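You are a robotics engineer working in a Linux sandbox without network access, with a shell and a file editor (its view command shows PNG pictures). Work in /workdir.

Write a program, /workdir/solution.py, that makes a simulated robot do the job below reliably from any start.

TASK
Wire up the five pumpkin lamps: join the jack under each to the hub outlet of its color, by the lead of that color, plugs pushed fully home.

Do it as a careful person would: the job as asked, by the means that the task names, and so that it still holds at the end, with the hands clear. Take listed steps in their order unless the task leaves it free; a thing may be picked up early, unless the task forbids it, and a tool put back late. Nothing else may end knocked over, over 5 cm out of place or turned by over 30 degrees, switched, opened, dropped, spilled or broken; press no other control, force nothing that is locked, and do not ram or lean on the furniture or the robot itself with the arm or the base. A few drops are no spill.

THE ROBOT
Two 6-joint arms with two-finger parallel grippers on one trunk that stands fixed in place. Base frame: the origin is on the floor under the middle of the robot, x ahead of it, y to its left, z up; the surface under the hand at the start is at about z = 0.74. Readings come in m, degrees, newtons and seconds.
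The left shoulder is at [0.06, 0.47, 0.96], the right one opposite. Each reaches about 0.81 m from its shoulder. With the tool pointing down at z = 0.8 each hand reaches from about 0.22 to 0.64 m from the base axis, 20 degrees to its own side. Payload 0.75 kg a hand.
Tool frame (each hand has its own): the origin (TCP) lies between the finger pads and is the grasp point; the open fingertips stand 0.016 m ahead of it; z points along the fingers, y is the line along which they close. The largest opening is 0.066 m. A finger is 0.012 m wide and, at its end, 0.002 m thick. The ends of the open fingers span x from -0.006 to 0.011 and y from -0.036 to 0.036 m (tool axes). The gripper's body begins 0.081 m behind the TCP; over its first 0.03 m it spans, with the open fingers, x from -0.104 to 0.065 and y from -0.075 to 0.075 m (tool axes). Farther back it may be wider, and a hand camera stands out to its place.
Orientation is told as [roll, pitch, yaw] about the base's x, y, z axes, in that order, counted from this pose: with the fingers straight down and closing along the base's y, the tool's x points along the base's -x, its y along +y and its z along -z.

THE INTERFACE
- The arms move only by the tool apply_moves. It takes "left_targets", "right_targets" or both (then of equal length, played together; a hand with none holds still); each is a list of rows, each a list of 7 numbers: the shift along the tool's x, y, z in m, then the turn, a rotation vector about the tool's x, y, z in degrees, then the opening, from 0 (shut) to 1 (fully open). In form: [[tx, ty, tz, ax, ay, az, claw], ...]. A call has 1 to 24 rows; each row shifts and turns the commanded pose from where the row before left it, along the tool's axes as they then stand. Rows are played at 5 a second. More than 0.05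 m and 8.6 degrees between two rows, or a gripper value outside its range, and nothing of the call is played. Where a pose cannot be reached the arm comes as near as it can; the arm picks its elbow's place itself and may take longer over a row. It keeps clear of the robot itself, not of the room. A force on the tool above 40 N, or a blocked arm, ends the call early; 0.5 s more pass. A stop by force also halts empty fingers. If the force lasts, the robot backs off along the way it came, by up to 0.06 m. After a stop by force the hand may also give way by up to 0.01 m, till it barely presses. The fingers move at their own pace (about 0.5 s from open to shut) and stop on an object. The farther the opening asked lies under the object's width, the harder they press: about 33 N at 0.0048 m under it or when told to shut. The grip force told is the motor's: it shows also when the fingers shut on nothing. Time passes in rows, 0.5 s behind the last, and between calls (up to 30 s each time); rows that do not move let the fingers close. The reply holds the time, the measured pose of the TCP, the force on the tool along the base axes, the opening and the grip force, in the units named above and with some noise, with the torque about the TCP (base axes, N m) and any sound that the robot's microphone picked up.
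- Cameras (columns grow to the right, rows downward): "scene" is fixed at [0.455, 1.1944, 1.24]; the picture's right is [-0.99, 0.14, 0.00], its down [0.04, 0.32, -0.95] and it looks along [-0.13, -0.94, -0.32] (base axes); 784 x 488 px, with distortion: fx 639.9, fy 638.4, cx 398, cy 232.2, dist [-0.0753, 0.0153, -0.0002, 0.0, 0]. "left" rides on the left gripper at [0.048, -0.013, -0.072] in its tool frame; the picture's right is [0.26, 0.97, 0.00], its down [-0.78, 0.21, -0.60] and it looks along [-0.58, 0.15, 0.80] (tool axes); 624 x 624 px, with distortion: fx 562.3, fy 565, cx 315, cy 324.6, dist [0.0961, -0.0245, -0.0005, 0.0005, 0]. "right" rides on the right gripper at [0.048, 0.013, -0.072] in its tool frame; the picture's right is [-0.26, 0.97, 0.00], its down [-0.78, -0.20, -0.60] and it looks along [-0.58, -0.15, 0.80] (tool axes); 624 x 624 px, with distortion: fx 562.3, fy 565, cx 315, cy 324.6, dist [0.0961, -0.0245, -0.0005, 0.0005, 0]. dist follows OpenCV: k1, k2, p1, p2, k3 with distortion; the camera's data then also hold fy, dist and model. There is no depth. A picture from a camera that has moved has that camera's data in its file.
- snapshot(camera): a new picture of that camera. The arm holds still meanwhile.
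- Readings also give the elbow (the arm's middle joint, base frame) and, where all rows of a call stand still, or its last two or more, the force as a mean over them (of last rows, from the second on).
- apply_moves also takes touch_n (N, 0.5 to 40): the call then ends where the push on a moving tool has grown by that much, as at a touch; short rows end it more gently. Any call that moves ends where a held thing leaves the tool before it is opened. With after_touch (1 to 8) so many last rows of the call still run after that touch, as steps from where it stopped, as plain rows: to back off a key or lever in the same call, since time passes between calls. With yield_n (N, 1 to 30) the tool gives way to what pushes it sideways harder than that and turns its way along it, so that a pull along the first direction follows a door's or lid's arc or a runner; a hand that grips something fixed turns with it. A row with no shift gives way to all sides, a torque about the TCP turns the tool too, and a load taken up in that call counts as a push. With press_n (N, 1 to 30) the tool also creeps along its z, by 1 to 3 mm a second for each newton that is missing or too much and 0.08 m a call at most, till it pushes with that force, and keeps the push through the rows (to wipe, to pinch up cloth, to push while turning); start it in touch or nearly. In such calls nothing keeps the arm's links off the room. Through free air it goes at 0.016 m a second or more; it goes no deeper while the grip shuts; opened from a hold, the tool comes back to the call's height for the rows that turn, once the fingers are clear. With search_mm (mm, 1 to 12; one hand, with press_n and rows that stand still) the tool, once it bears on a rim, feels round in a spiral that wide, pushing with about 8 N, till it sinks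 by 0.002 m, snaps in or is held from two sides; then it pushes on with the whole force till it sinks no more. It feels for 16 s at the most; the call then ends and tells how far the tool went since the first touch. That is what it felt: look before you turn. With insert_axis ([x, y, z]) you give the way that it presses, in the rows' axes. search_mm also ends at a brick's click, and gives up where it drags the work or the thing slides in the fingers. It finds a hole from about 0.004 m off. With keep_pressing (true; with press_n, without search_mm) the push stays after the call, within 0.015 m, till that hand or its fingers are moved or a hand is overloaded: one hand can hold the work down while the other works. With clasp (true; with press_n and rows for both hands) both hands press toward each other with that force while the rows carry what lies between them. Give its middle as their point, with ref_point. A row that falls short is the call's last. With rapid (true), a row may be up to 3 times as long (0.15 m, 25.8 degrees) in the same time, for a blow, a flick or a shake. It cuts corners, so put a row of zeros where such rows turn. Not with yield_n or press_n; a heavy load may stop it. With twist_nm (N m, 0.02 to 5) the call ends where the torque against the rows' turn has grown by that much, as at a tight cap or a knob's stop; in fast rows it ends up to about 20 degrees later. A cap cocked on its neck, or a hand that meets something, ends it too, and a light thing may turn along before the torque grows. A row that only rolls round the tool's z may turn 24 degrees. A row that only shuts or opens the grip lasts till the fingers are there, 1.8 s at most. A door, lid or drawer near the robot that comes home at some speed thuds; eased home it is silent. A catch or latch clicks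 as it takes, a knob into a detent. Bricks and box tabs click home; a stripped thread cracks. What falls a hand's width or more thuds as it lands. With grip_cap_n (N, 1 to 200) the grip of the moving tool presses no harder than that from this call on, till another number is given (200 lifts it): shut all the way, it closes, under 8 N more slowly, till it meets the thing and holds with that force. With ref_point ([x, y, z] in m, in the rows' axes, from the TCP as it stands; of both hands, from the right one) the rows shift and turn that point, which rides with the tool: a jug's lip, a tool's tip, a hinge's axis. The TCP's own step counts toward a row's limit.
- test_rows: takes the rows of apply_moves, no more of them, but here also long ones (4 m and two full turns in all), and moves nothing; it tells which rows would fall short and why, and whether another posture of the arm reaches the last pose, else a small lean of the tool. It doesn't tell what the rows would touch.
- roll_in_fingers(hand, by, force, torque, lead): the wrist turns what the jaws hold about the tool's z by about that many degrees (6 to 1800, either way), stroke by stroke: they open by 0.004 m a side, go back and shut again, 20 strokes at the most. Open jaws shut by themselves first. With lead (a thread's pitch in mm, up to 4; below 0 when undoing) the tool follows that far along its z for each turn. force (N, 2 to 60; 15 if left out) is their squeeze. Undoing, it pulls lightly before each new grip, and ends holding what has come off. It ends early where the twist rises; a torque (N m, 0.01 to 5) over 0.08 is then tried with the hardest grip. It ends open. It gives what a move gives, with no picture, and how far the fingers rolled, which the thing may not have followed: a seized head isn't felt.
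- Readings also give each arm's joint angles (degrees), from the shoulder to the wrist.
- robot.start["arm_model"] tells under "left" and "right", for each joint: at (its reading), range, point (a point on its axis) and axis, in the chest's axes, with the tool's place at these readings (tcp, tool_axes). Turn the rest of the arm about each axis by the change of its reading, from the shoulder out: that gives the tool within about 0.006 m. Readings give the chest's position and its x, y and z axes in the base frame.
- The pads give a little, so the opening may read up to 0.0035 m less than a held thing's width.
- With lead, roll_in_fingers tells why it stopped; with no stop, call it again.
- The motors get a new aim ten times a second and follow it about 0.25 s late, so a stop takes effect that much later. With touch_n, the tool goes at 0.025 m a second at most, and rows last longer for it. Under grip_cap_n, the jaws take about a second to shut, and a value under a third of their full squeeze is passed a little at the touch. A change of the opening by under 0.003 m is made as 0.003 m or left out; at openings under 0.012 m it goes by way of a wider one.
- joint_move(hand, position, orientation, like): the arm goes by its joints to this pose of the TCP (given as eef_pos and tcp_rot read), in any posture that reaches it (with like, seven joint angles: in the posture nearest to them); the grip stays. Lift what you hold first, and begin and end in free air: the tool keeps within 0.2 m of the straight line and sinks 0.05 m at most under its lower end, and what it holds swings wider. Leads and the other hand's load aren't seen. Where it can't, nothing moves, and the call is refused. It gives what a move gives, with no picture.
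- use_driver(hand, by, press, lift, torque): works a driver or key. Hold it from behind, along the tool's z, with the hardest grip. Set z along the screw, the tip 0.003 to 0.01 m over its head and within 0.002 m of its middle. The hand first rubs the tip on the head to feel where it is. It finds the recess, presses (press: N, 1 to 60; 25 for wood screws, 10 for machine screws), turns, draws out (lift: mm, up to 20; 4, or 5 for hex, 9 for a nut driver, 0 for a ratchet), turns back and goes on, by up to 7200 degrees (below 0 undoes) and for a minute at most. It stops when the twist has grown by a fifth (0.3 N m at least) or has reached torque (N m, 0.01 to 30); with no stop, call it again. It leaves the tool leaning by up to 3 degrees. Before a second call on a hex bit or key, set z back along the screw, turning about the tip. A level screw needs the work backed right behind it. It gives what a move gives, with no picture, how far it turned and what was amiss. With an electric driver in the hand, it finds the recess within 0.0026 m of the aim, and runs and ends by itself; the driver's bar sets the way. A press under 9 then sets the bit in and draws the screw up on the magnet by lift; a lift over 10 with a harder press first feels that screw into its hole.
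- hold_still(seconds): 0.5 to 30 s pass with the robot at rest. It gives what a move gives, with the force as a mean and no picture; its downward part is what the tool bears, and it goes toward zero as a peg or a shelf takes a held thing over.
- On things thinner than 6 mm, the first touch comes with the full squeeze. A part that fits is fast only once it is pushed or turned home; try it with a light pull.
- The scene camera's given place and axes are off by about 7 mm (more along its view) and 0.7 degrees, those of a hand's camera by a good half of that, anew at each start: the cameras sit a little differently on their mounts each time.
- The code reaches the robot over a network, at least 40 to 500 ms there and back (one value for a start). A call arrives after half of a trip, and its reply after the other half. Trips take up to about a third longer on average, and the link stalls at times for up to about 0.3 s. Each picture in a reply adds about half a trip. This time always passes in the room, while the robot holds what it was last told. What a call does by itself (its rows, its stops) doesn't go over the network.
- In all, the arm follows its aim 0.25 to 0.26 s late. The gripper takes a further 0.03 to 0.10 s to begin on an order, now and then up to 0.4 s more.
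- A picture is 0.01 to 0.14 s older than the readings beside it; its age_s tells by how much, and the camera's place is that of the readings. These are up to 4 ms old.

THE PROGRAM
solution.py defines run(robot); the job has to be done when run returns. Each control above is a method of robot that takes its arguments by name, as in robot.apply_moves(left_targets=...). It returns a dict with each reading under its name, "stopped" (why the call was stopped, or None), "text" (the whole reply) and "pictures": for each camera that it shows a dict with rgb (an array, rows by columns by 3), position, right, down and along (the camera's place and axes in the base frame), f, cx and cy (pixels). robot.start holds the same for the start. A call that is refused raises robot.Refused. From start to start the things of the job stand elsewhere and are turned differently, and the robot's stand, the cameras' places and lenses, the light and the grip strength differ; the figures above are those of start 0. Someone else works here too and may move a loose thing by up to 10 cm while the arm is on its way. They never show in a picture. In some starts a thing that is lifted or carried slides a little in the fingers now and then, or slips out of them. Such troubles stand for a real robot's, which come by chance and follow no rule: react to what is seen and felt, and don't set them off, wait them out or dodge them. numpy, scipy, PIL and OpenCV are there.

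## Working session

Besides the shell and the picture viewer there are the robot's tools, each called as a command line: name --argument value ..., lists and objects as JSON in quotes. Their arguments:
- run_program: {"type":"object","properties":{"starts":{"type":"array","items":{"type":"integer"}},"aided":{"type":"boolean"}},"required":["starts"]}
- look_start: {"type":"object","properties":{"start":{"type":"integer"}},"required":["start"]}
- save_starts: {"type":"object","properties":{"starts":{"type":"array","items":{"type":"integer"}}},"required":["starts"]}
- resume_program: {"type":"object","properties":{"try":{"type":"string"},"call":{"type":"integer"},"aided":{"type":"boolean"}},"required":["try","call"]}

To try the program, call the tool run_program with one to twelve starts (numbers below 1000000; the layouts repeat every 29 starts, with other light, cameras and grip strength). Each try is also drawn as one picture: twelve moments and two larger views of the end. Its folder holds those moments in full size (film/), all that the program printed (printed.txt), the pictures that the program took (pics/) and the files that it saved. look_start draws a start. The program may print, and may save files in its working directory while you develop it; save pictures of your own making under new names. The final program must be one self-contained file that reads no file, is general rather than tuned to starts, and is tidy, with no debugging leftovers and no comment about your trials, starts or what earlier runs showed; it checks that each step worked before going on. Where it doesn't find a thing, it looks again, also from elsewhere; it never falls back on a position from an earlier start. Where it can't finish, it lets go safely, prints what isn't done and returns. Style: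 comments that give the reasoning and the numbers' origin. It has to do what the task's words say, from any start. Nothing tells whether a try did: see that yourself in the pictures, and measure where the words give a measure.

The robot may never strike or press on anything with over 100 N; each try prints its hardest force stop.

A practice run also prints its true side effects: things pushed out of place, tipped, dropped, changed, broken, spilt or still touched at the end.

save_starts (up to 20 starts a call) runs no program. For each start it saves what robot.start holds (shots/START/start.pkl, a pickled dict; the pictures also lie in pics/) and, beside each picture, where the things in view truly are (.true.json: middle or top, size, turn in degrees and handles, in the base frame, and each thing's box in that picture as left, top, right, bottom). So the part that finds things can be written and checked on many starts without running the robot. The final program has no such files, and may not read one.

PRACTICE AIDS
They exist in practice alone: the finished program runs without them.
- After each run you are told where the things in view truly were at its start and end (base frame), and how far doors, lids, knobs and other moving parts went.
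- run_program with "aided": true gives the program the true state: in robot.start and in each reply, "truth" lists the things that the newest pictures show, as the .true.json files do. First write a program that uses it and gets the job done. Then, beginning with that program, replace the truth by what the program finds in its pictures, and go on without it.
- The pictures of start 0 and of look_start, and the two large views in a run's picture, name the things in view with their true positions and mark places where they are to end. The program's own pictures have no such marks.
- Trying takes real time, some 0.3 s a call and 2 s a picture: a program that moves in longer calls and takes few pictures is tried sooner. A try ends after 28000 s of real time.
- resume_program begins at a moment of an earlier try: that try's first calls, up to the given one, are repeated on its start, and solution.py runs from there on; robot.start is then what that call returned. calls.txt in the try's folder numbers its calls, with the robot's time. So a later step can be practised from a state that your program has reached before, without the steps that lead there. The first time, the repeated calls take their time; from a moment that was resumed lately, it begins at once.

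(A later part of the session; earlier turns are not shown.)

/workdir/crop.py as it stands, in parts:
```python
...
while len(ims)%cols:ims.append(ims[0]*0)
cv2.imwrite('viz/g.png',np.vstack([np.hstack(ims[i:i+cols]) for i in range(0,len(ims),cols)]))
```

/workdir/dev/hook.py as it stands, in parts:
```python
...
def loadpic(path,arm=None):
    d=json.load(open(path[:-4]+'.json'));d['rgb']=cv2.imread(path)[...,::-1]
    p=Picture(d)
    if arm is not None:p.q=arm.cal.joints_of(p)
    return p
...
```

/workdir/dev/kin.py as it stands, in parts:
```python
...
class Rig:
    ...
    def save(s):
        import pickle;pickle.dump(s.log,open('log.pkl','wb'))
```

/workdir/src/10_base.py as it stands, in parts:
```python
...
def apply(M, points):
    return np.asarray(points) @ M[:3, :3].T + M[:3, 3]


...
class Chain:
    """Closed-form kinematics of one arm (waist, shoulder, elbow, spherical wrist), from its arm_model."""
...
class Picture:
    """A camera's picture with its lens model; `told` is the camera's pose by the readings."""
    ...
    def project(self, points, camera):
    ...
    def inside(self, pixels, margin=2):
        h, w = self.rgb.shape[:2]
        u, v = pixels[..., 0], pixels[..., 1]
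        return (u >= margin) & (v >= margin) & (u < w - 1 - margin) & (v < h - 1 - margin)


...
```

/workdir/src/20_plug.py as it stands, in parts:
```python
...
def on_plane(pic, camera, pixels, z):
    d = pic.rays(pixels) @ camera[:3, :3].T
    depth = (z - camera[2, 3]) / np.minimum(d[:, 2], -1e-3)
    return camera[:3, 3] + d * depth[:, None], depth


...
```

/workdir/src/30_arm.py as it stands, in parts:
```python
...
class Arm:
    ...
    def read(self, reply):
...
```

```bash
cd /workdir; cat src/30_arm.py src/40_survey.py; cat dev/hook.py dev/load.py; cat solution.py
```

```text
# ---------------------------------------------------------------- moving an arm

FULL_OPENING = 0.066
# Half the width of each joint's dead band: how far its command must lead before friction lets it move.
DEAD_BAND = rad([0.33, 0.72, 0.5, 0.22, 0.22, 0.3])


class Arm:
    """Moves one arm to true poses. `aim` follows the robot's commanded pose, `lead` where in its dead band each
    joint's command stands."""

    def __init__(self, robot, hand):
        self.robot, self.hand, self.side = robot, hand, SIDE[hand]
        self.cal = Calibration(robot.start, hand)
        self.chain = self.cal.chain
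        self.opening = FULL_OPENING
        self.table = None
        self.read(robot.start)
        self.aim, self.lead = self.q.copy(), np.zeros(6)

    def read(self, reply):
        roll, pitch, yaw = rad(reply[self.hand + "_tcp_rot"])
        told = pose(reply[self.hand + "_eef_pos"], rot_z(yaw) @ rot_y(pitch) @ rot_x(roll) @ DOWN)
        self.q = self.chain.backward(told)
        if self.q is None:
            self.q = rad(reply[self.hand + "_joint angles"])[[0, 1, 3, 4, 5, 6]]
        self.width = reply[self.hand + "_width"]
        self.force = np.array(reply.get(self.hand + "_mean force", reply[self.hand + "_contact_force"]))
        self.reply = reply

    @property
    def tool(self):
        return self.cal.tool(self.q)

    def play(self, aims, **options):
        """Send the joint aims as rows; tells whether all of them ran."""
        aims, rows = [self.aim, *aims], []
        while len(rows) < len(aims) - 1:
            a, b = aims[len(rows):len(rows) + 2]
            step = inverse(self.chain.forward(a)) @ self.chain.forward(b)
            row = np.r_[step[:3, 3], np.degrees(turn_of(step[:3, :3])), self.opening / FULL_OPENING]
            if np.linalg.norm(row[:3]) > 0.049 or np.linalg.norm(row[3:6]) > 8.5:  # the limits of a row
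                aims.insert(len(rows) + 1, (a + b) / 2)
            else:
                rows.append(row.tolist())
        for i in range(0, len(rows), 24):
            before = self.q
            self.read(self.robot.apply_moves(**{self.hand + "_targets": rows[i:i + 24]}, **options))
            if self.reply["stopped"] or "press_n" in options:
                self.aim, self.lead = self.q.copy(), np.zeros(6)
                return not self.reply["stopped"]
            aim = aims[min(i + 24, len(rows))]
            self.lead = np.clip(self.lead + (aim - self.aim) - (self.q - before), -DEAD_BAND, DEAD_BAND)
            self.aim = aim
        return True

    def between(self, qa, qb, step):
        """Joint angles that take the TCP straight from qa to qb. The hand turns as in a joint move, which is
        always the way round that the wrist allows."""
        a, b = self.chain.forward(qa), self.chain.forward(qb)
        swing = sum(np.linalg.norm(turn_of(self.chain.forward(qa + (qb - qa) * t)[:3, :3].T
                                           @ self.chain.forward(qa + (qb - qa) * (t + 0.25))[:3, :3]))
                    for t in (0, 0.25, 0.5, 0.75))
        n = int(np.ceil(max(np.linalg.norm(b[:3, 3] - a[:3, 3]) / step, swing / rad(7), 1)))
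        path = []
        for t in np.arange(1, n + 1) / n:
            q = qa + (qb - qa) * t
            straight = self.chain.backward(pose(a[:3, 3] + (b[:3, 3] - a[:3, 3]) * t, self.chain.forward(q)[:3, :3]))
            path.append(q if straight is None else straight)
        return path

    def go(self, *targets, step=0.035, opening=None, **options):
        """Through true poses. The command leads each joint by its dead band, the way it last has to go."""
        if opening is not None:
            self.opening = opening
        goals = [self.cal.joints(M) for M in targets]
        offset = self.aim - self.q - self.lead
        aims, last, lead = [self.aim], self.q, self.lead
        for goal in goals:
            way = goal - last
            share = np.clip(np.abs(way) / rad(0.12), 0, 1)
            lead = lead + share * (np.sign(way) * DEAD_BAND - lead)
            aims += self.between(aims[-1], goal + offset + lead, step)
            last = goal
        return self.play(aims[1:], **options)

    def settle(self, target, point, within=0.001, tries=4):
        """Correct until the given point of the tool is where the target pose has it."""
        for _ in range(tries):
            if np.linalg.norm(apply(self.tool, point) - apply(target, point)) < within:
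                return True
            self.go(target, step=0.005)
        return False

    def grip(self, opening):
        self.opening = opening
        self.play([self.aim] * 2)

    def look(self):
        """A picture, and the camera's true pose."""
        data = self.robot.snapshot(camera=self.hand)["pictures"][self.hand]
        pic = Picture(data)
        pic.q = self.cal.joints_of(pic)
        self.table = table_tint(pic, self.table)
        return pic, self.cal.camera(pic.q)


# ---------------------------------------------------------------- finding the fixture

def match_rings(camera, rings):
    """Which slots a picture's rings are, with nothing known but the table's height. A ring's size gives its
    distance; the two rows' unlike pitches make the match unique once both show. Gives (slots, fixture's origin)."""
    if len(rings) < 4:
        return None
    seen = np.array([m for _, m in rings])
    rays = np.c_[seen[:, :2], np.ones(len(seen))] @ camera[:3, :3].T
    points = camera[:3, 3] + rays * (RING_R * np.sqrt(np.abs(rays[:, 0])) / seen[:, 2])[:, None]
    anchor = points[np.linalg.norm(points - points.mean(0), axis=1).argmin()]
    matches = []
    for slot in SLOTS:
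        slots = np.linalg.norm((points - anchor + slot)[:, None] - SLOTS, axis=2).argmin(1)
        a, b = SLOTS[slots] - SLOTS[slots].mean(0), points - points.mean(0)
        if len(set(slots)) < len(slots) or slots.min() > 4 or slots.max() < 5:
            continue
        R = nearest_rotation(b.T @ a + 1e-4 * np.eye(3))
        matches.append((np.sqrt(((b - a @ R.T) ** 2).sum(1).mean()), list(slots), anchor - slot))
    matches.sort(key=lambda m: m[0])
    if matches and matches[0][0] < 0.008 and abs(matches[0][2][2] - OUTLET_Z) < 0.06:
        return matches[0][1:]
    return None


class Station:
    """The two arms, and the hub and riser as they have measured them."""

    def __init__(self, robot):
        self.arms = [Arm(robot, hand) for hand in HANDS]
        self.place = None
        self.votes = np.zeros((len(SLOTS), len(COLOURS)))

    @property
    def fixture(self):
        return fixture_pose(self.place)

    def park(self, arm, opening=None):
        arm.go(pose([0.30, 0.36 * arm.side, 0.98], hand_axes(0, 0)), opening=opening)

    def note_rings(self, arm, pic):
        """Add a picture's rings to the calibration; tells how many were of use."""
        rings, camera = find_rings(pic), arm.cal.camera(pic.q)
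        if len(arm.cal.ring_views) < 3:
            match = match_rings(camera, rings)
            if match is None:
                return 0
            slots = match[0]
            if self.place is None:
                self.place = np.r_[match[1][:2], 0]
        else:
            c = apply(inverse(camera) @ self.fixture, SLOTS[:, None] + RING)
            expected = middle_and_size(c[..., :2] / c[..., 2:])
            miss = [np.linalg.norm((expected - m) * [1, 1, 6], axis=1) / m[2] for _, m in rings]
            rings, slots = [r for r, m in zip(rings, miss) if m.min() < 1], [m.argmin() for m in miss if m.min() < 1]
        if rings:
            for slot, (colour, _) in zip(slots, rings):
                self.votes[slot, COLOURS.index(colour)] += 1
            arm.cal.ring_views.append((pic.q, slots, np.array([m for _, m in rings])))
            widths = [100, 30, 10, 3] if len(arm.cal.ring_views) < 5 else [10, 2]
            self.place = adjust([a.cal for a in self.arms], self.place, widths)
        return len(rings)

    def viewpoint(self, arm, point, distance, yaw, tilt, lean):
        R = hand_axes(*rad([yaw, tilt, lean]))
        mount = arm.cal.mount()
        return pose(point - R @ (mount[:3, 3] + mount[:3, 2] * distance), R)

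    def calibrate(self, arm):
        s = arm.side
        for opening in (0.05, 0.025, 0.04, 0.03):
            if len(arm.cal.finger_views) < 2:
                arm.go(pose([0.28, 0.25 * s, 0.87], hand_axes(0, rad(-10))), opening=opening)
                arm.grip(opening)
                pic, _ = arm.look()
                edges = find_finger_edges(pic, arm.cal.mount(), arm.width)
                if edges is not None:
                    arm.cal.finger_views.append((pic, arm.width, *edges))
        arm.opening = FULL_OPENING
        views = [(0, 0.36, -20, 15, 0), (0.04, 0.33, 0, 20, -12), (-0.05, 0.38, -40, 20, 0), (0.1, 0.3, -45, 10, 10),
                 (0.02, 0.24, -60, 30, 0), (0.15, 0.27, 30, 25, 0), (0.1, 0.28, 55, 5, -15), (0.03, 0.24, -5, 38, -20),
                 (0.16, 0.24, 10, 0, 12), (0.08, 0.22, -20, 35, 15)]
        for y, distance, yaw, tilt, lean in views:
            middle = np.r_[[0.48, 0] if self.place is None else self.place[:2], OUTLET_Z]
            M = self.viewpoint(arm, middle + [0.025, y * s, 0.02], distance, yaw * s, tilt, lean * s)
            if arm.cal.joints(M) is None:
                print("unreachable", y, distance, yaw)
                continue
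            arm.go(M)
            arm.grip(FULL_OPENING)
            print(arm.hand, M[:3, 3], np.degrees(arm.q).round(), self.note_rings(arm, arm.look()[0]))
        self.park(arm)
exec(open('/workdir/dev/load.py').read())
class Spy:
    def __init__(s,robot): s.r=robot;s.start=robot.start;s.Refused=robot.Refused;s.n=0;s.truth=robot.start.get('truth')
    def __getattr__(s,k):
        f=getattr(s.r,k)
        def g(**kw):
            s.n+=1;o=f(**kw);s.truth=o.get('truth',s.truth);return o
        return g
def brief(arm):
    t=arm.reply['text'];return ' | '.join(l for l in t.split('\n') if not l.startswith(('left_','right_','chest','left j','right j')))+' F%s w%.4f g%.1f'%(arm.force,arm.width,arm.reply[arm.hand+'_grasp_force'])
def dump(S,name):
    pickle.dump(dict(place=S.place,votes=S.votes,arms=[{k:v for k,v in a.__dict__.items() if k not in('robot','cal','chain')}|dict(cal=a.cal.__dict__|dict(chain=a.chain.__dict__,finger_views=[])) for a in S.arms]),open(name,'wb'))
def restore(robot,name):
    d=pickle.load(open(name,'rb'));S=Station.__new__(Station);S.place=d['place'];S.votes=d['votes'];S.arms=[]
    for x in d['arms']:
        a=Arm.__new__(Arm);a.__dict__.update(x);a.robot=robot;c=Calibration.__new__(Calibration);c.__dict__.update(x['cal']);a.cal=c
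        ch=Chain.__new__(Chain);ch.__dict__.update(c.chain);c.chain=a.chain=ch;S.arms.append(a)
    return S
def loadpic(path,arm=None):
    d=json.load(open(path[:-4]+'.json'));d['rgb']=cv2.imread(path)[...,::-1]
    p=Picture(d)
    if arm is not None:p.q=arm.cal.joints_of(p)
    return p
def draw(pic,pts,col=(0,255,0),img=None,k=2):
    if img is None: img=cv2.resize(np.uint8(pic.rgb[...,::-1]),None,fx=k,fy=k,interpolation=cv2.INTER_CUBIC)
    for p in pts.reshape(-1,2):
        if np.abs(p).max()<5000:cv2.circle(img,tuple(np.round((p+.5)*k-.5).astype(int)),1,col,-1)
    return img
def plug_pixels(pic,cam,face,axis):
    fr=plug_frame(face,axis,cam[:3,3]);return pic.project(apply(fr,plug_outline(apply(inverse(fr),cam[:3,3]))[0]),cam)
def inhand(a,t,colour,pic=None):
    up=np.array([-np.sin(t),0,-np.cos(t)]);fw=np.array([-np.cos(t),0,np.sin(t)])
    H=np.array([0.0083,0,0.016])+up*0.005+fw*0.0018
    if pic is None:pic,_=a.look()
    m=paint_masks(pic,a.table)[colour];cam=a.cal.mount()
    def place(x):
        ax=turn(EY*x[3]+up*x[4])@fw
        return H+fw*x[0]+EY*x[1]+up*x[2]+ax*0.015,ax
    x,s=fit_plug(pic,cam,m,place,np.zeros(5),np.array([.01,.002,.005,.3,.1]),[20,12,6,3,3])
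    print('inhand',x[:3]*1e3,np.degrees(x[3:]),s)
    f,ax=place(x);y=unit(EY-ax*ax[1])
    return pose(f,np.stack([ax,y,np.cross(ax,y)],1))
def held2(a,S,pic,P,colour,first=False):
    cam=a.cal.camera(pic.q);m=paint_masks(pic,a.table)[colour]
    hid=ring_mask(pic,cam,S.fixture,[s for s in range(10) if COLOURS[S.votes[s].argmax()]==colour])|finger_mask(pic,a.cal.mount(),a.width,-0+0)
    return fit_held(pic,a.cal.mount(),m,P,hid,np.array([.01,.002,.004,.5,.1] if first else [.004,.0003,.0004,.5,.02]))
def jac(a,q,point):
    B=a.cal.tool(q);o=[]
    for d in np.eye(6)*1e-6:
        A=a.cal.tool(q+d);o.append(np.r_[apply(A,point)-apply(B,point),turn_of(A[:3,:3]@B[:3,:3].T)]/1e-6)
    return np.array(o).T
import glob
for _f in sorted(glob.glob('/workdir/src/*.py')): exec(compile(open(_f).read(),_f,'exec'))
import pickle,json,time
np.set_printoptions(precision=3,suppress=True,linewidth=200)
exec(open('/workdir/dev/hook.py').read())
def run(robot):
    robot=Spy(robot);S=restore(robot,'/workdir/dev/S1.pkl');a=S.arms[0];r=S.arms[1];log=[]
    c=np.array([0.40,0.16,1.06])
    M=S.viewpoint(r,c+[0,0,0.10],0.40,62,52,0);print(M[:3,3],np.degrees(r.cal.joints(M)))
    r.go(M)
    for yaw in range(-180,90,22):
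        T=pose(c-[0,0,0.10],hand_axes(rad(yaw),0));q=a.cal.joints(T)
        if q is None or abs(q[5])>rad(170):continue
        a.go(T,opening=0.024);a.grip(0.024)
        pic,cam=r.look();log.append((pic.__dict__,cam,a.tool))
    pickle.dump(log,open('log.pkl','wb'))
```

View /workdir/start0/pics/000_scene.png

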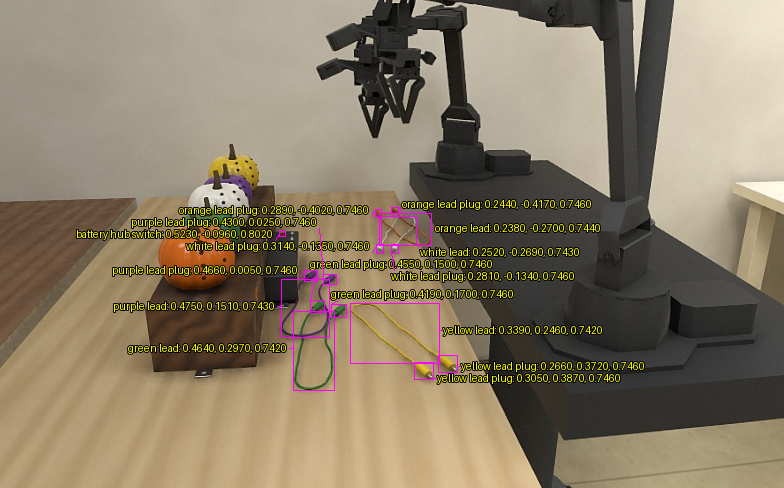

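```bash
cd /workdir; ls runs/017_start1 runs/017_start1/pics | head -50; cat grid.py; cat shots/0/pics/000_scene.true.json | head -c 3000
```

```text
runs/017_start1:
calls.txt
film
film.png
log.pkl
pics
printed.txt
solution.py

runs/017_start1/pics:
092_right.json
092_right.png
095_right.json
095_right.png
099_right.json
099_right.png
102_right.json
102_right.png
106_right.json
106_right.png
109_right.json
109_right.png
112_right.json
112_right.png
116_right.json
116_right.png
119_right.json
119_right.png
123_right.json
123_right.png
126_right.json
126_right.png
129_right.json
129_right.png
133_right.json
133_right.png
import sys,glob,cv2,numpy as np,os
def grid(files,out,cols=3,size=624):
    ims=[]
    for f in files:
        im=cv2.imread(f); h,w=im.shape[:2]; s=size/max(h,w)
        im=cv2.resize(im,(int(round(w*s)),int(round(h*s))),interpolation=cv2.INTER_AREA if s<1 else cv2.INTER_CUBIC)
        im=np.pad(im,((0,size-im.shape[0]),(0,size-im.shape[1]),(0,0)))
        cv2.putText(im,os.path.basename(f)[:-4],(5,18),0,0.55,(0,0,255),2); ims.append(im)
    while len(ims)%cols: ims.append(np.zeros_like(ims[0]))
    cv2.imwrite(out,np.vstack([np.hstack(ims[i:i+cols]) for i in range(0,len(ims),cols)]))
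if __name__=='__main__':
    grid(sys.argv[4:],sys.argv[1],int(sys.argv[2]),int(sys.argv[3]))
{"time_s": 0.0, "things": [{"name": "orange lead", "centre": [0.238, -0.27, 0.744], "corners": [[0.22, -0.163, 0.742], [0.196, -0.172, 0.742], [0.241, -0.396, 0.747], [0.287, -0.381, 0.746]], "top_z": 0.747, "box": [379, 213, 431, 245]}, {"name": "orange lead plug", "centre": [0.244, -0.417, 0.746], "size": [0.012, 0.012, 0.046], "yaw": -1.0, "tilt": 89, "foot_top_z": [0.739, 0.753], "box": [391, 207, 398, 214]}, {"name": "orange lead plug", "centre": [0.289, -0.402, 0.746], "size": [0.012, 0.012, 0.046], "yaw": 4.0, "tilt": 90, "foot_top_z": [0.739, 0.753], "box": [375, 209, 381, 217]}, {"name": "green lead", "centre": [0.464, 0.297, 0.742], "corners": [[0.454, 0.402, 0.742], [0.429, 0.188, 0.746], [0.465, 0.168, 0.746], [0.485, 0.402, 0.742]], "top_z": 0.746, "box": [293, 311, 334, 390]}, {"name": "green lead plug", "centre": [0.419, 0.17, 0.746], "size": [0.012, 0.012, 0.046], "yaw": -22.0, "tilt": 90, "foot_top_z": [0.74, 0.752], "box": [331, 304, 346, 317]}, {"name": "green lead plug", "centre": [0.455, 0.15, 0.746], "size": [0.012, 0.012, 0.046], "yaw": 147.0, "tilt": 90, "foot_top_z": [0.74, 0.753], "box": [310, 300, 324, 313]}, {"name": "white lead", "centre": [0.252, -0.269, 0.743], "corners": [[0.274, -0.153, 0.746], [0.203, -0.366, 0.741], [0.234, -0.376, 0.742], [0.309, -0.155, 0.746]], "top_z": 0.746, "box": [381, 216, 416, 245]}, {"name": "white lead plug", "centre": [0.281, -0.134, 0.746], "size": [0.012, 0.012, 0.046], "yaw": -23.0, "tilt": 90, "foot_top_z": [0.74, 0.753], "box": [391, 244, 398, 253]}, {"name": "white lead plug", "centre": [0.314, -0.135, 0.746], "size": [0.012, 0.012, 0.046], "yaw": 159.0, "tilt": 90, "foot_top_z": [0.74, 0.752], "box": [376, 244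, 383, 253]}, {"name": "purple lead", "centre": [0.475, 0.151, 0.743], "corners": [[0.465, 0.248, 0.744], [0.44, 0.043, 0.746], [0.477, 0.023, 0.746], [0.508, 0.243, 0.744]], "top_z": 0.746, "box": [281, 279, 329, 337]}, {"name": "purple lead plug", "centre": [0.43, 0.025, 0.746], "size": [0.012, 0.012, 0.046], "yaw": 148.0, "tilt": 90, "foot_top_z": [0.74, 0.753], "box": [323, 274, 336, 284]}, {"name": "purple lead plug", "centre": [0.466, 0.005, 0.746], "size": [0.012, 0.012, 0.046], "yaw": 148.0, "tilt": 90, "foot_top_z": [0.74, 0.753], "box": [304, 270, 317, 281]}, {"name": "yellow lead", "centre": [0.339, 0.246, 0.742], "corners": [[0.313, 0.368, 0.746], [0.274, 0.352, 0.746], [0.361, 0.141, 0.742], [0.395, 0.154, 0.742]], "top_z": 0.746, "box": [350, 303, 439, 363]}, {"name": "yellow lead plug", "centre": [0.266, 0.372, 0.746], "size": [0.012, 0.012, 0.046], "yaw": -163.0, "tilt": 90, "foot_top_z": [0.74, 0.753], "box": [438, 355, 457, 372]}, {"name": "yellow lead plug", "centre": [0.305, 0.387, 0.746], "size": [0.012, 0.012, 0.046], "yaw": -162.0, "tilt": 90, "foot_top_z": [0.74, 0.752], "box": [414, 362, 433, 379]}, {"name": "battery hub switch", "centre": [0.523, -0.096, 0.802], "handles": [[0.523, -0.096, 0.804]], "moves": "slides", "axis": [0.0, -1.0, 0.0], "no
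```

```bash
cd /workdir; cat > dev/carve.py <<'EOF'
exec(open('/workdir/dev/hook.py').read())
log=pickle.load(open('runs/017_start1/log.pkl','rb'))
pics=[]
for d,cam,T in log:
    p=Picture.__new__(Picture);p.__dict__.update(d);pics.append((p,cam,T))
st=np.array([p.rgb for p,_,_ in pics])
ims=[]
masks=[]
for p,cam,T in pics:
    g=cv2.GaussianBlur(p.rgb,(0,0),1)
    m=((g.max(-1)<125)&(g.max(-1)-g.min(-1)<22)).astype(np.uint8)
    m=cv2.morphologyEx(m,cv2.MORPH_CLOSE,np.ones((3,3)))
    masks.append(m)
xs=np.arange(-0.14,0.1,0.002);ys=np.arange(-0.1,0.1,0.002);zs=np.arange(-0.22,0.03,0.002)
G=np.stack(np.meshgrid(xs,ys,zs,indexing='ij'),-1).reshape(-1,3)
miss=np.zeros(len(G),np.uint8)
for (p,cam,T),m in zip(pics,masks):
    px=p.project(apply(T,G),cam);ins=p.inside(px,0)
    u=np.clip(px+.5,0,623).astype(int)
    miss+=(ins&(m[u[:,1],u[:,0]]==0))
V=(miss==0).reshape(len(xs),len(ys),len(zs))
np.save('dev/V.npy',V)
for k in range(len(zs)-1,-1,-4):
    s=V[:,:,k]
    if s.any():
        i,j=np.nonzero(s);print('z %.3f x %.3f..%.3f y %.3f..%.3f'%(zs[k],xs[i.min()],xs[i.max()],ys[j.min()],ys[j.max()]))
a=V.sum(1).T;b=V.sum(0).T
def im(a):return cv2.resize(np.uint8(255-np.clip((a>0)*70+a*5,0,255)),None,fx=5,fy=5,interpolation=cv2.INTER_NEAREST)
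A,B=im(a),im(b)
for I,ax in((A,xs),(B,ys)):
    for v in np.arange(-0.14,0.11,0.02):
        c=int((v-ax[0])/0.002*5+2)
        if 0<=c<I.shape[1]:I[:,c]=I[:,c]//2+40;cv2.putText(I,'%d'%round(v*1e3),(c,12),0,0.4,0)
    for v in np.arange(-0.2,0.03,0.02):
        c=int((v-zs[0])/0.002*5+2);I[c]=I[c]//2+40;cv2.putText(I,'%d'%round(v*1e3),(0,c),0,0.4,0)
cv2.imwrite('viz/g.png',np.hstack([A,B]))
EOF
python3 dev/carve.py
```

```text
z 0.028 x -0.068..0.006 y -0.076..0.006
z 0.012 x 0.006..0.006 y 0.014..0.014
z 0.004 x -0.004..0.008 y -0.016..0.018
z -0.004 x -0.010..0.012 y -0.022..0.022
z -0.012 x -0.014..0.014 y -0.024..0.024
z -0.020 x -0.016..0.016 y -0.028..0.028
z -0.028 x -0.018..0.018 y -0.030..0.032
z -0.036 x -0.022..0.022 y -0.034..0.034
z -0.044 x -0.024..0.024 y -0.036..0.036
z -0.052 x -0.026..0.026 y -0.038..0.036
z -0.060 x -0.028..0.026 y -0.038..0.038
z -0.068 x -0.030..0.028 y -0.066..0.042
z -0.076 x -0.024..0.058 y -0.072..0.074
z -0.084 x -0.036..0.060 y -0.074..0.074
z -0.092 x -0.038..0.038 y -0.074..0.074
z -0.100 x -0.102..0.024 y -0.068..0.062
z -0.108 x -0.110..0.014 y -0.024..0.022
z -0.116 x -0.114..0.012 y -0.028..0.026
z -0.124 x -0.100..0.012 y -0.028..0.024
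z -0.132 x -0.084..0.016 y -0.022..0.022
z -0.140 x -0.028..0.012 y -0.012..0.020
z -0.148 x -0.018..0.012 y -0.012..0.012
z -0.156 x -0.018..0.012 y -0.012..0.012
z -0.164 x -0.018..0.012 y -0.012..0.012
z -0.172 x -0.018..0.014 y -0.014..0.014
z -0.180 x -0.018..0.016 y -0.014..0.016
z -0.188 x -0.016..0.024 y -0.016..0.016
z -0.196 x -0.016..0.022 y -0.016..0.016
z -0.204 x -0.014..0.020 y -0.014..0.014
z -0.212 x -0.016..0.022 y -0.016..0.016
```

View /workdir/viz/g.png

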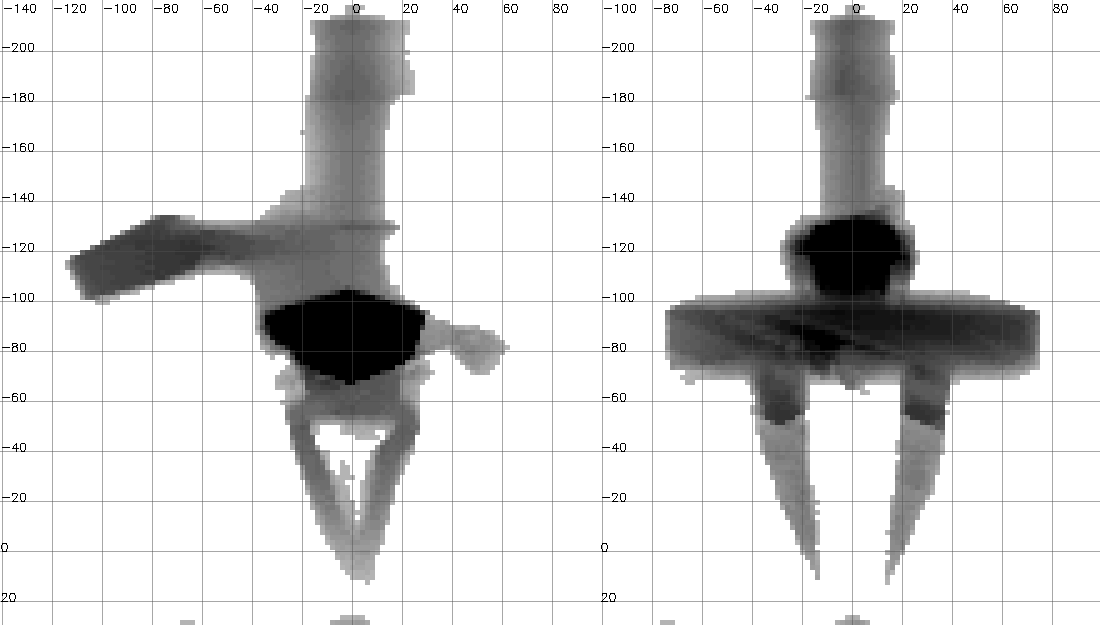

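```bash
cd /workdir; for r in 008 014 015; do echo "--- $r"; cat runs/${r}_start1/solution.py; echo; tail -n 22 runs/${r}_start1/printed.txt | cut -c1-220; done
```

```text
--- 008
exec(open('/workdir/dev/hook.py').read())
def hold_point(t,clear=0.001):
    up=np.array([-np.sin(t),0,-np.cos(t)]);fw=np.array([-np.cos(t),0,np.sin(t)])
    return np.array([0.0083,0,0.016])+up*(0.006-clear)+fw*0.0018
def run(robot):
    robot=Spy(robot);S=restore(robot,'/workdir/dev/S1.pkl');a=S.arms[0];r=S.arms[1]
    t=rad(35);H=hold_point(t)
    p=Plug('purple',np.array([0.345,-0.111,0.746])+direction(rad(-82))*0.013,direction(rad(-82)))
    def G(p):
        R=hand_axes(p.yaw,t);return pose(p.face-p.axis*0.015-R@H,R)
    for h in (0.06,0.025):
        a.go(shifted(G(p),[0,0,h]),opening=0.032);a.grip(0.032)
        print('err',(apply(a.tool,H)-apply(G(p),H))*1e3,brief(a))
        pic,cam=a.look()
        ps=find_plugs(pic,cam,{'purple':paint_masks(pic,a.table)['purple']},lambda s:True)
        for x in ps:print(x.middle,np.degrees(x.yaw),x.score)
        p=min(ps,key=lambda x:np.linalg.norm(x.middle-p.middle))
    for h in (0.012,0.005,0.002,0,0):
        a.go(shifted(G(p),[0,0,h]),step=0.005)
        print('err',h,(apply(a.tool,H)-apply(G(p),H))*1e3,brief(a),np.degrees(a.lead))
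    a.look()
    a.grip(0);print('err',(apply(a.tool,H)-apply(G(p),H))*1e3,brief(a))
    a.look()
    a.go(shifted(G(p),[0,0,0.06]),step=0.02);print('err',(apply(a.tool,H)-apply(G(p),H))*1e3,brief(a))
    a.look()
    robot.snapshot(camera='scene')
    print(a.reply['text'])
    print('calls',robot.n);dump(S,'/workdir/dev/S2.pkl')

err [-1.978  2.898 48.504] time: 99.3 F[ 3.4 -6.1 -4. ] w0.0110 g32.8
time: 99.3
left_eef_pos: [0.3373, -0.1039, 0.8032]
left_tcp_rot: [2.2, -32.2, -82.9]
left_contact_force: [3.4, -6.1, -4.0]
left_ft_torque: [-0.06, 0.01, 0.0]
left_width: 0.011
left_grasp_force: 32.8
left_joint angles: [61.4, 49.8, 0.0, 67.3, 16.9, 33.1, -32.7]
left_elbow: [0.1879, 0.2352, 1.1079]
right_eef_pos: [0.302, -0.3561, 0.9832]
right_tcp_rot: [0.4, -0.1, -2.2]
right_contact_force: [0.7, 1.5, 0.1]
right_ft_torque: [-0.03, -0.05, -0.04]
right_width: 0.066
right_grasp_force: 0.1
right_joint angles: [25.0, -15.3, 0.0, 121.2, 0.3, 73.9, 27.1]
right_elbow: [0.0399, -0.479, 1.265]
left joints allow a turn about the tool's z of: [140.0, -200.0]
chest position: [-0.0, -0.0, 0.9603]
chest axes: [[1.0, 0.0, 0.0], [0.0, 1.0, 0.0], [0.0, 0.0, 1.0]]
calls 17
--- 014
exec(open('/workdir/dev/hook.py').read())
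def run(robot):
    robot=Spy(robot);S=restore(robot,'/workdir/dev/S2.pkl');a=S.arms[0];r=S.arms[1]
    t=rad(35);P=inhand(a,t,'purple')
    J=S.fixture@pose(SLOTS[2])
    def at(d,z=0,y=0):return J@pose([d-PIN_L,y,z])@inverse(P)
    def tip():return apply(inverse(J)@a.tool@P,[PIN_L,0,0])
    def rep(s):
        E=inverse(J)@a.tool@P;print(s,'tip',np.round(tip()*1e3,1),np.round(np.degrees(turn_of(E[:3,:3])),1),brief(a))
    a.go(at(-0.06,0.05),at(-0.03,0.005));rep('near')
    band=[1,2.2,1.5,2,1.2,1.5];L=0.015;n=8
    goal=a.cal.joints(at(-0.003));d=goal-a.cal.joints(at(-0.003-L))
    run=np.sign(d)*np.maximum(np.abs(d),rad(band));aim=goal+a.aim-a.q
    for i in range(8):
        a.play([aim-run]*3+[aim-run*(1-k/n) for k in range(1,n+1)]);rep((n,i))
        if np.linalg.norm(tip()[1:])<0.0006:break
        aim=aim+(goal-a.q)*(1 if i==0 else 0.6)
    a.look()
    dump(S,'/workdir/dev/S3.pkl');print('calls',robot.n)
    for k in range(12):
        a.play([a.aim+d*0.002/L]);rep(k)
        if k in(3,7):a.look()
    a.look()
    dump(S,'/workdir/dev/S4.pkl');print('calls',robot.n)

inhand [-3.256 -0.265 -0.551] [0.942 0.612] 0.68
near tip [-29.4  -0.7   8.9] [-0.6 -0.1 -0. ] time: 103.4 F[-2.1  4.6  1.1] w0.0110 g32.9
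(8, 0) tip [-3.5 -2.7 -0.2] [-0.4  0.1  0.2] time: 106.2 F[-3.9  4.3  2.3] w0.0110 g33.2
(8, 1) tip [-2.6  0.6  0.4] [-0.1 -0.3  0.1] time: 109.0 F[-4.6  5.   2.1] w0.0110 g33.1
(8, 2) tip [-3.4  0.9 -0.4] [-0.1 -0.1 -0. ] time: 111.8 F[-4.2  5.3  1.3] w0.0110 g33.6
(8, 3) tip [-2.8 -0.5 -1. ] [ 0.1  0.2 -0.4] time: 114.6 F[-3.3  5.2  0.9] w0.0110 g32.3
(8, 4) tip [-2.2  0.4  0.1] [ 0.   0.1 -0.1] time: 117.4 F[-4.7  5.8  0.8] w0.0110 g33.3
calls 8
0 tip [-1.7  0.3 -0.2] [ 0.1  0.2 -0. ] time: 118.4 F[-5.5  6.1  2.1] w0.0110 g32.8
1 tip [-1.5 -0.  -0.2] [0.3 0.3 0.1] time: 119.2 F[-8.6  8.3  3.9] w0.0110 g32.9
2 tip [-1.3 -0.3 -0.5] [0.3 0.4 0.1] time: 120.0 F[-10.1   9.9   4.4] w0.0110 g33.4
3 tip [-1.  -0.8 -2. ] [0.4 0.6 0.1] time: 120.8 F[-11.8  11.6   5. ] w0.0110 g32.8
4 tip [-0.7 -1.  -4.3] [0.6 0.8 0.1] time: 121.8 F[-12.2  11.9   5.2] w0.0110 g33.2
5 tip [-0.7 -0.9 -4.4] [0.7 0.9 0.1] time: 122.5 F[-13.3  12.2   4.8] w0.0110 g33.1
6 tip [ 0.7 -1.1 -4.8] [0.8 1.1 0. ] time: 123.3 F[-13.8  13.9   5.2] w0.0110 g32.2
7 tip [ 1.1 -1.1 -6.5] [1.  1.3 0. ] time: 124.1 F[-15.8  13.8   5.9] w0.0110 g33.1
8 tip [ 1.3 -1.1 -7. ] [ 1.1  1.4 -0. ] time: 125.1 F[-16.9  14.6   6.3] w0.0110 g33.1
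9 tip [ 2.1 -1.  -9.1] [ 1.1  1.5 -0.1] time: 125.9 F[-17.4  15.2   4.7] w0.0112 g32.6
10 tip [  2.5  -0.8 -10.6] [ 1.2  1.8 -0. ] time: 126.7 F[-19.1  15.6   5.4] w0.0110 g32.9
11 tip [  2.6  -0.8 -10.7] [1.3 1.8 0. ] time: 127.6 F[-21.2  17.9   6.3] w0.0110 g32.9
calls 23
--- 015
exec(open('/workdir/dev/hook.py').read())
def run(robot):
    robot=Spy(robot);S=restore(robot,'/workdir/dev/S2.pkl');a=S.arms[0];r=S.arms[1]
    t=rad(35);P=inhand(a,t,'purple')
    J=S.fixture@pose(SLOTS[2]+[-.0005,-.0001,-.00065])
    def at(d,z=0,y=0):return J@pose([d-PIN_L,y,z])@inverse(P)
    def tip():return apply(inverse(J)@a.tool@P,[PIN_L,0,0])
    def rep(s):
        E=inverse(J)@a.tool@P;print(s,'tip',np.round(tip()*1e3,1),np.round(np.degrees(turn_of(E[:3,:3])),1),np.round(np.degrees(a.aim-a.q),2),brief(a),a.reply['left_ft_torque'])
    a.go(at(-0.06,0.05),at(-0.03,0.005));rep('near')
    band=[1,2.2,1.5,2,1.2,1.5];L=0.015;n=8
    goal=a.cal.joints(at(-0.007));d=goal-a.cal.joints(at(-0.007-L))
    run=np.sign(d)*np.maximum(np.abs(d),rad(band));aim=goal+a.aim-a.q
    for i in range(8):
        a.play([aim-run]*3+[aim-run*(1-k/n) for k in range(1,n+1)]);rep((n,i))
        if np.linalg.norm(tip()[1:])<0.001:break
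        aim=aim+(goal-a.q)*(1 if i==0 else 0.6)
    a.look()
    dump(S,'/workdir/dev/S3.pkl');print('calls',robot.n)
    K=np.array([160,220,200,30,50,30]);last=tip()[0]-0.001;ask=0.001
    for k in range(24):
        p=tip();Jm=jac(a,a.q,apply(P,[PIN_L,0,0]))
        short=np.clip(ask-(p[0]-last),-0.001,0.002) if p[0]>-0.003 else 0
        d=np.linalg.solve(Jm,np.r_[0.0012-0.7*short,-0.8*p[1:],0,0,0])+Jm[0]/K*short*1200
        last=p[0];ask=0.0012
        a.play([a.aim+d]);rep(k)
        if k%4==3:a.look()
        if abs(a.force[0])>30:break
    dump(S,'/workdir/dev/S4.pkl');print('calls',robot.n)

3 tip [-2.1 -0.5 -0.7] [-0.2  0.   0.1] [-0.28 -0.09  0.24 -0.25 -0.42  0.08] time: 112.5 F[-3.6  5.   1.9] w0.0110 g33.5 [-0.03, -0.04, 0.03]
4 tip [-1.  -0.2 -0.4] [-0.1  0.1 -0. ] [-0.3  -0.12  0.26 -0.47 -0.38  0.38] time: 113.4 F[-4.1  5.   1.8] w0.0110 g32.9 [-0.04, -0.05, 0.02]
5 tip [-1.  -0.2 -0.5] [-0.1  0.2 -0.1] [-0.41 -0.1   0.17 -0.58 -0.44  0.42] time: 114.2 F[-5.6  6.1  1.7] w0.0110 g33.4 [-0.07, -0.04, 0.01]
6 tip [-0.6 -0.2 -0.2] [ 0.1  0.1 -0.1] [-0.69 -0.22  0.16 -0.75 -0.55  0.41] time: 115.0 F[-5.3  5.4  2.1] w0.0110 g32.8 [0.03, 0.05, 0.13]
7 tip [-0.2  0.1 -0.3] [ 0.2  0.1 -0.3] [-0.84 -0.22 -0.01 -0.87 -0.48  0.45] time: 115.9 F[-8.   6.2  1.9] w0.0110 g32.9 [-0.03, 0.03, 0.03]
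8 tip [ 0.3  0.2 -0.3] [ 0.4  0.1 -0.1] [-1.06 -0.39  0.18 -1.13 -0.9   0.48] time: 116.9 F[-8.4  7.7  0.2] w0.0110 g33.0 [-0.03, 0.05, 0.04]
9 tip [ 0.5  0.1 -0.1] [ 0.6  0.1 -0.2] [-1.26 -0.4   0.09 -1.29 -1.    0.55] time: 117.7 F[-7.4  5.7  1.8] w0.0110 g33.4 [0.11, 0.15, 0.09]
10 tip [ 0.7 -0.1 -0.1] [ 0.5  0.1 -0.3] [-1.45 -0.36 -0.13 -1.51 -0.87  0.46] time: 118.5 F[-10.    7.    1.9] w0.0110 g33.1 [0.08, 0.05, 0.15]
11 tip [ 1.7 -0.1 -0.1] [ 0.6 -0.2 -0.3] [-1.69 -0.5  -0.18 -1.26 -0.91  0.13] time: 119.3 F[-9.4  6.5  0.3] w0.0110 g32.8 [0.09, 0.19, 0.12]
12 tip [ 1.9 -0.2 -0.1] [ 0.6 -0.2 -0.3] [-1.82 -0.45 -0.31 -1.26 -0.92 -0.01] time: 120.3 F[-9.8  5.8  0.3] w0.0110 g32.8 [0.08, 0.15, 0.19]
13 tip [ 2.2 -0.2 -0.1] [ 0.6 -0.2 -0.3] [-2.03 -0.49 -0.37 -1.53 -0.95 -0.04] time: 121.1 F[-12.2   7.7   1.3] w0.0110 g32.4 [0.05, 0.19, 0.27]
14 tip [ 2.6 -0.2 -0.2] [ 0.8 -0.2 -0.6] [-2.21 -0.52 -0.51 -1.69 -0.87  0.17] time: 121.9 F[-14.2   7.2   1.3] w0.0110 g33.2 [0.13, 0.14, 0.2]
15 tip [ 2.9 -0.2 -0.2] [ 0.8 -0.4 -0.7] [-2.41 -0.54 -0.68 -1.66 -0.81  0.04] time: 122.7 F[-12.7   4.8  -0.3] w0.0110 g33.1 [0.13, 0.27, 0.16]
16 tip [ 2.9 -0.3 -0.2] [ 0.8 -0.4 -0.7] [-2.64 -0.56 -0.78 -1.86 -0.84 -0.06] time: 123.7 F[-14.3   7.6   1.3] w0.0110 g32.5 [-0.02, 0.23, 0.14]
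17 tip [ 3.  -0.3 -0.2] [ 1.1 -0.4 -1. ] [-2.92 -0.66 -0.8  -2.15 -0.94  0.19] time: 124.5 F[-16.2   7.9   0.2] w0.0110 g33.3 [0.03, 0.22, 0.17]
18 tip [ 3.2 -0.4 -0.2] [ 1.1 -0.4 -1. ] [-3.17 -0.76 -0.77 -2.45 -1.05  0.24] time: 125.2 F[-19.    9.4   1. ] w0.0110 g32.9 [-0.05, 0.34, 0.13]
19 tip [ 3.3 -0.5 -0.2] [ 1.4 -0.4 -1.2] [-3.43 -0.85 -0.77 -2.69 -1.16  0.47] time: 126.0 F[-20.1  11.1   0. ] w0.0110 g33.3 [-0.03, 0.2, 0.11]
20 tip [ 3.6 -0.5 -0.2] [ 1.5 -0.5 -1.4] [-3.7  -0.96 -0.81 -2.79 -1.2   0.49] time: 127.0 F[-18.9   6.1  -0.9] w0.0110 g32.6 [0.08, 0.43, 0.24]
21 tip [ 3.8 -0.6 -0.2] [ 1.6 -0.5 -1.5] [-3.93 -1.   -0.88 -2.98 -1.21  0.55] time: 127.8 F[-20.5   8.3   0.1] w0.0110 g33.0 [0.01, 0.35, 0.27]
22 tip [ 3.8 -0.7 -0.3] [ 1.6 -0.5 -1.5] [-4.2  -1.1  -0.88 -3.29 -1.28  0.5 ] time: 128.6 F[-19.3   6.2   0.5] w0.0110 g32.5 [0.16, 0.33, 0.31]
23 tip [ 7.8 -0.8  1.4] [ 1.5 -1.3 -2. ] [-4.23 -1.22 -0.86 -2.61 -0.8   0.26] time: 129.4 | heard: snap F[-16.    2.5  -2.4] w0.0110 g33.0 [0.15, 0.4, 0.27]
calls 35
```

```bash
cd /workdir; cat > dev/bench.py <<'EOF'
exec(open('/workdir/dev/hook.py').read())
p=loadpic('shots/0/pics/000_scene.png')
for name,px,z in [('bench far corner',(409,163),.833),('bench near corner',(567,408),.833),('table edge far',(395,193),.74),('table edge near',(536,480),.74),('plate front',(505,330),.84),('base front',(567,320),.85),('riser end',(147,322),.847),('riser end2',(264,316),.847)]:
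    print(name,on_plane(p,p.told,[px],z)[0])
im=cv2.imread('shots/0/pics/000_scene.png');im=np.uint8(255*(im/255)**0.6)
cv2.imwrite('viz/g.png',cv2.resize(im[130:,380:],None,fx=2.5,fy=2.5,interpolation=cv2.INTER_CUBIC))
import pickle
for s in range(0,29,4):
    st=pickle.load(open(f'shots/{s}/start.pkl','rb'));print(s,st['chest position'],np.round(st['arm_model']['left']['point'][1],3),np.round(st['arm_model']['right']['point'][1],3))
print(st['arm_model']['left']['range']);c=Chain(st,'left');print(c.upper,c.fore,c.hand)
EOF
python3 dev/bench.py
```

```text
bench far corner [[ 0.173 -0.62   0.833]]
bench near corner [[0.189 0.628 0.833]]
table edge far [[ 0.213 -0.633  0.74 ]]
table edge near [[0.218 0.63  0.74 ]]
plate front [[0.207 0.451 0.84 ]]
base front [[0.121 0.453 0.85 ]]
riser end [[0.689 0.377 0.847]]
riser end2 [[0.53  0.378 0.847]]
0 [-0.0001, 0.0001, 0.96] [0.06 0.47 0.  ] [ 0.06 -0.47  0.  ]
4 [-0.0002, 0.0, 0.9599] [0.06 0.47 0.  ] [ 0.06 -0.47  0.  ]
8 [-0.0001, 0.0002, 0.9601] [0.06 0.47 0.  ] [ 0.06 -0.47  0.  ]
12 [0.0, -0.0, 0.96] [0.06 0.47 0.  ] [ 0.06 -0.47  0.  ]
16 [0.0001, -0.0001, 0.9601] [0.06 0.47 0.  ] [ 0.06 -0.47  0.  ]
20 [0.0, 0.0, 0.96] [0.06 0.47 0.  ] [ 0.06 -0.47  0.  ]
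24 [0.0, 0.0002, 0.9599] [0.06 0.47 0.  ] [ 0.06 -0.47  0.  ]
28 [0.0, 0.0003, 0.96] [0.06 0.47 0.  ] [ 0.06 -0.47  0.  ]
[[-175.0, 175.0], [-104.0, 70.0], [0.0, 0.0], [2.0, 178.0], [-175.0, 175.0], [-105.0, 126.0], [-175.0, 175.0]]
[0.06 0.   0.3 ] 0.2999920332275509 0.19974979349175806
```

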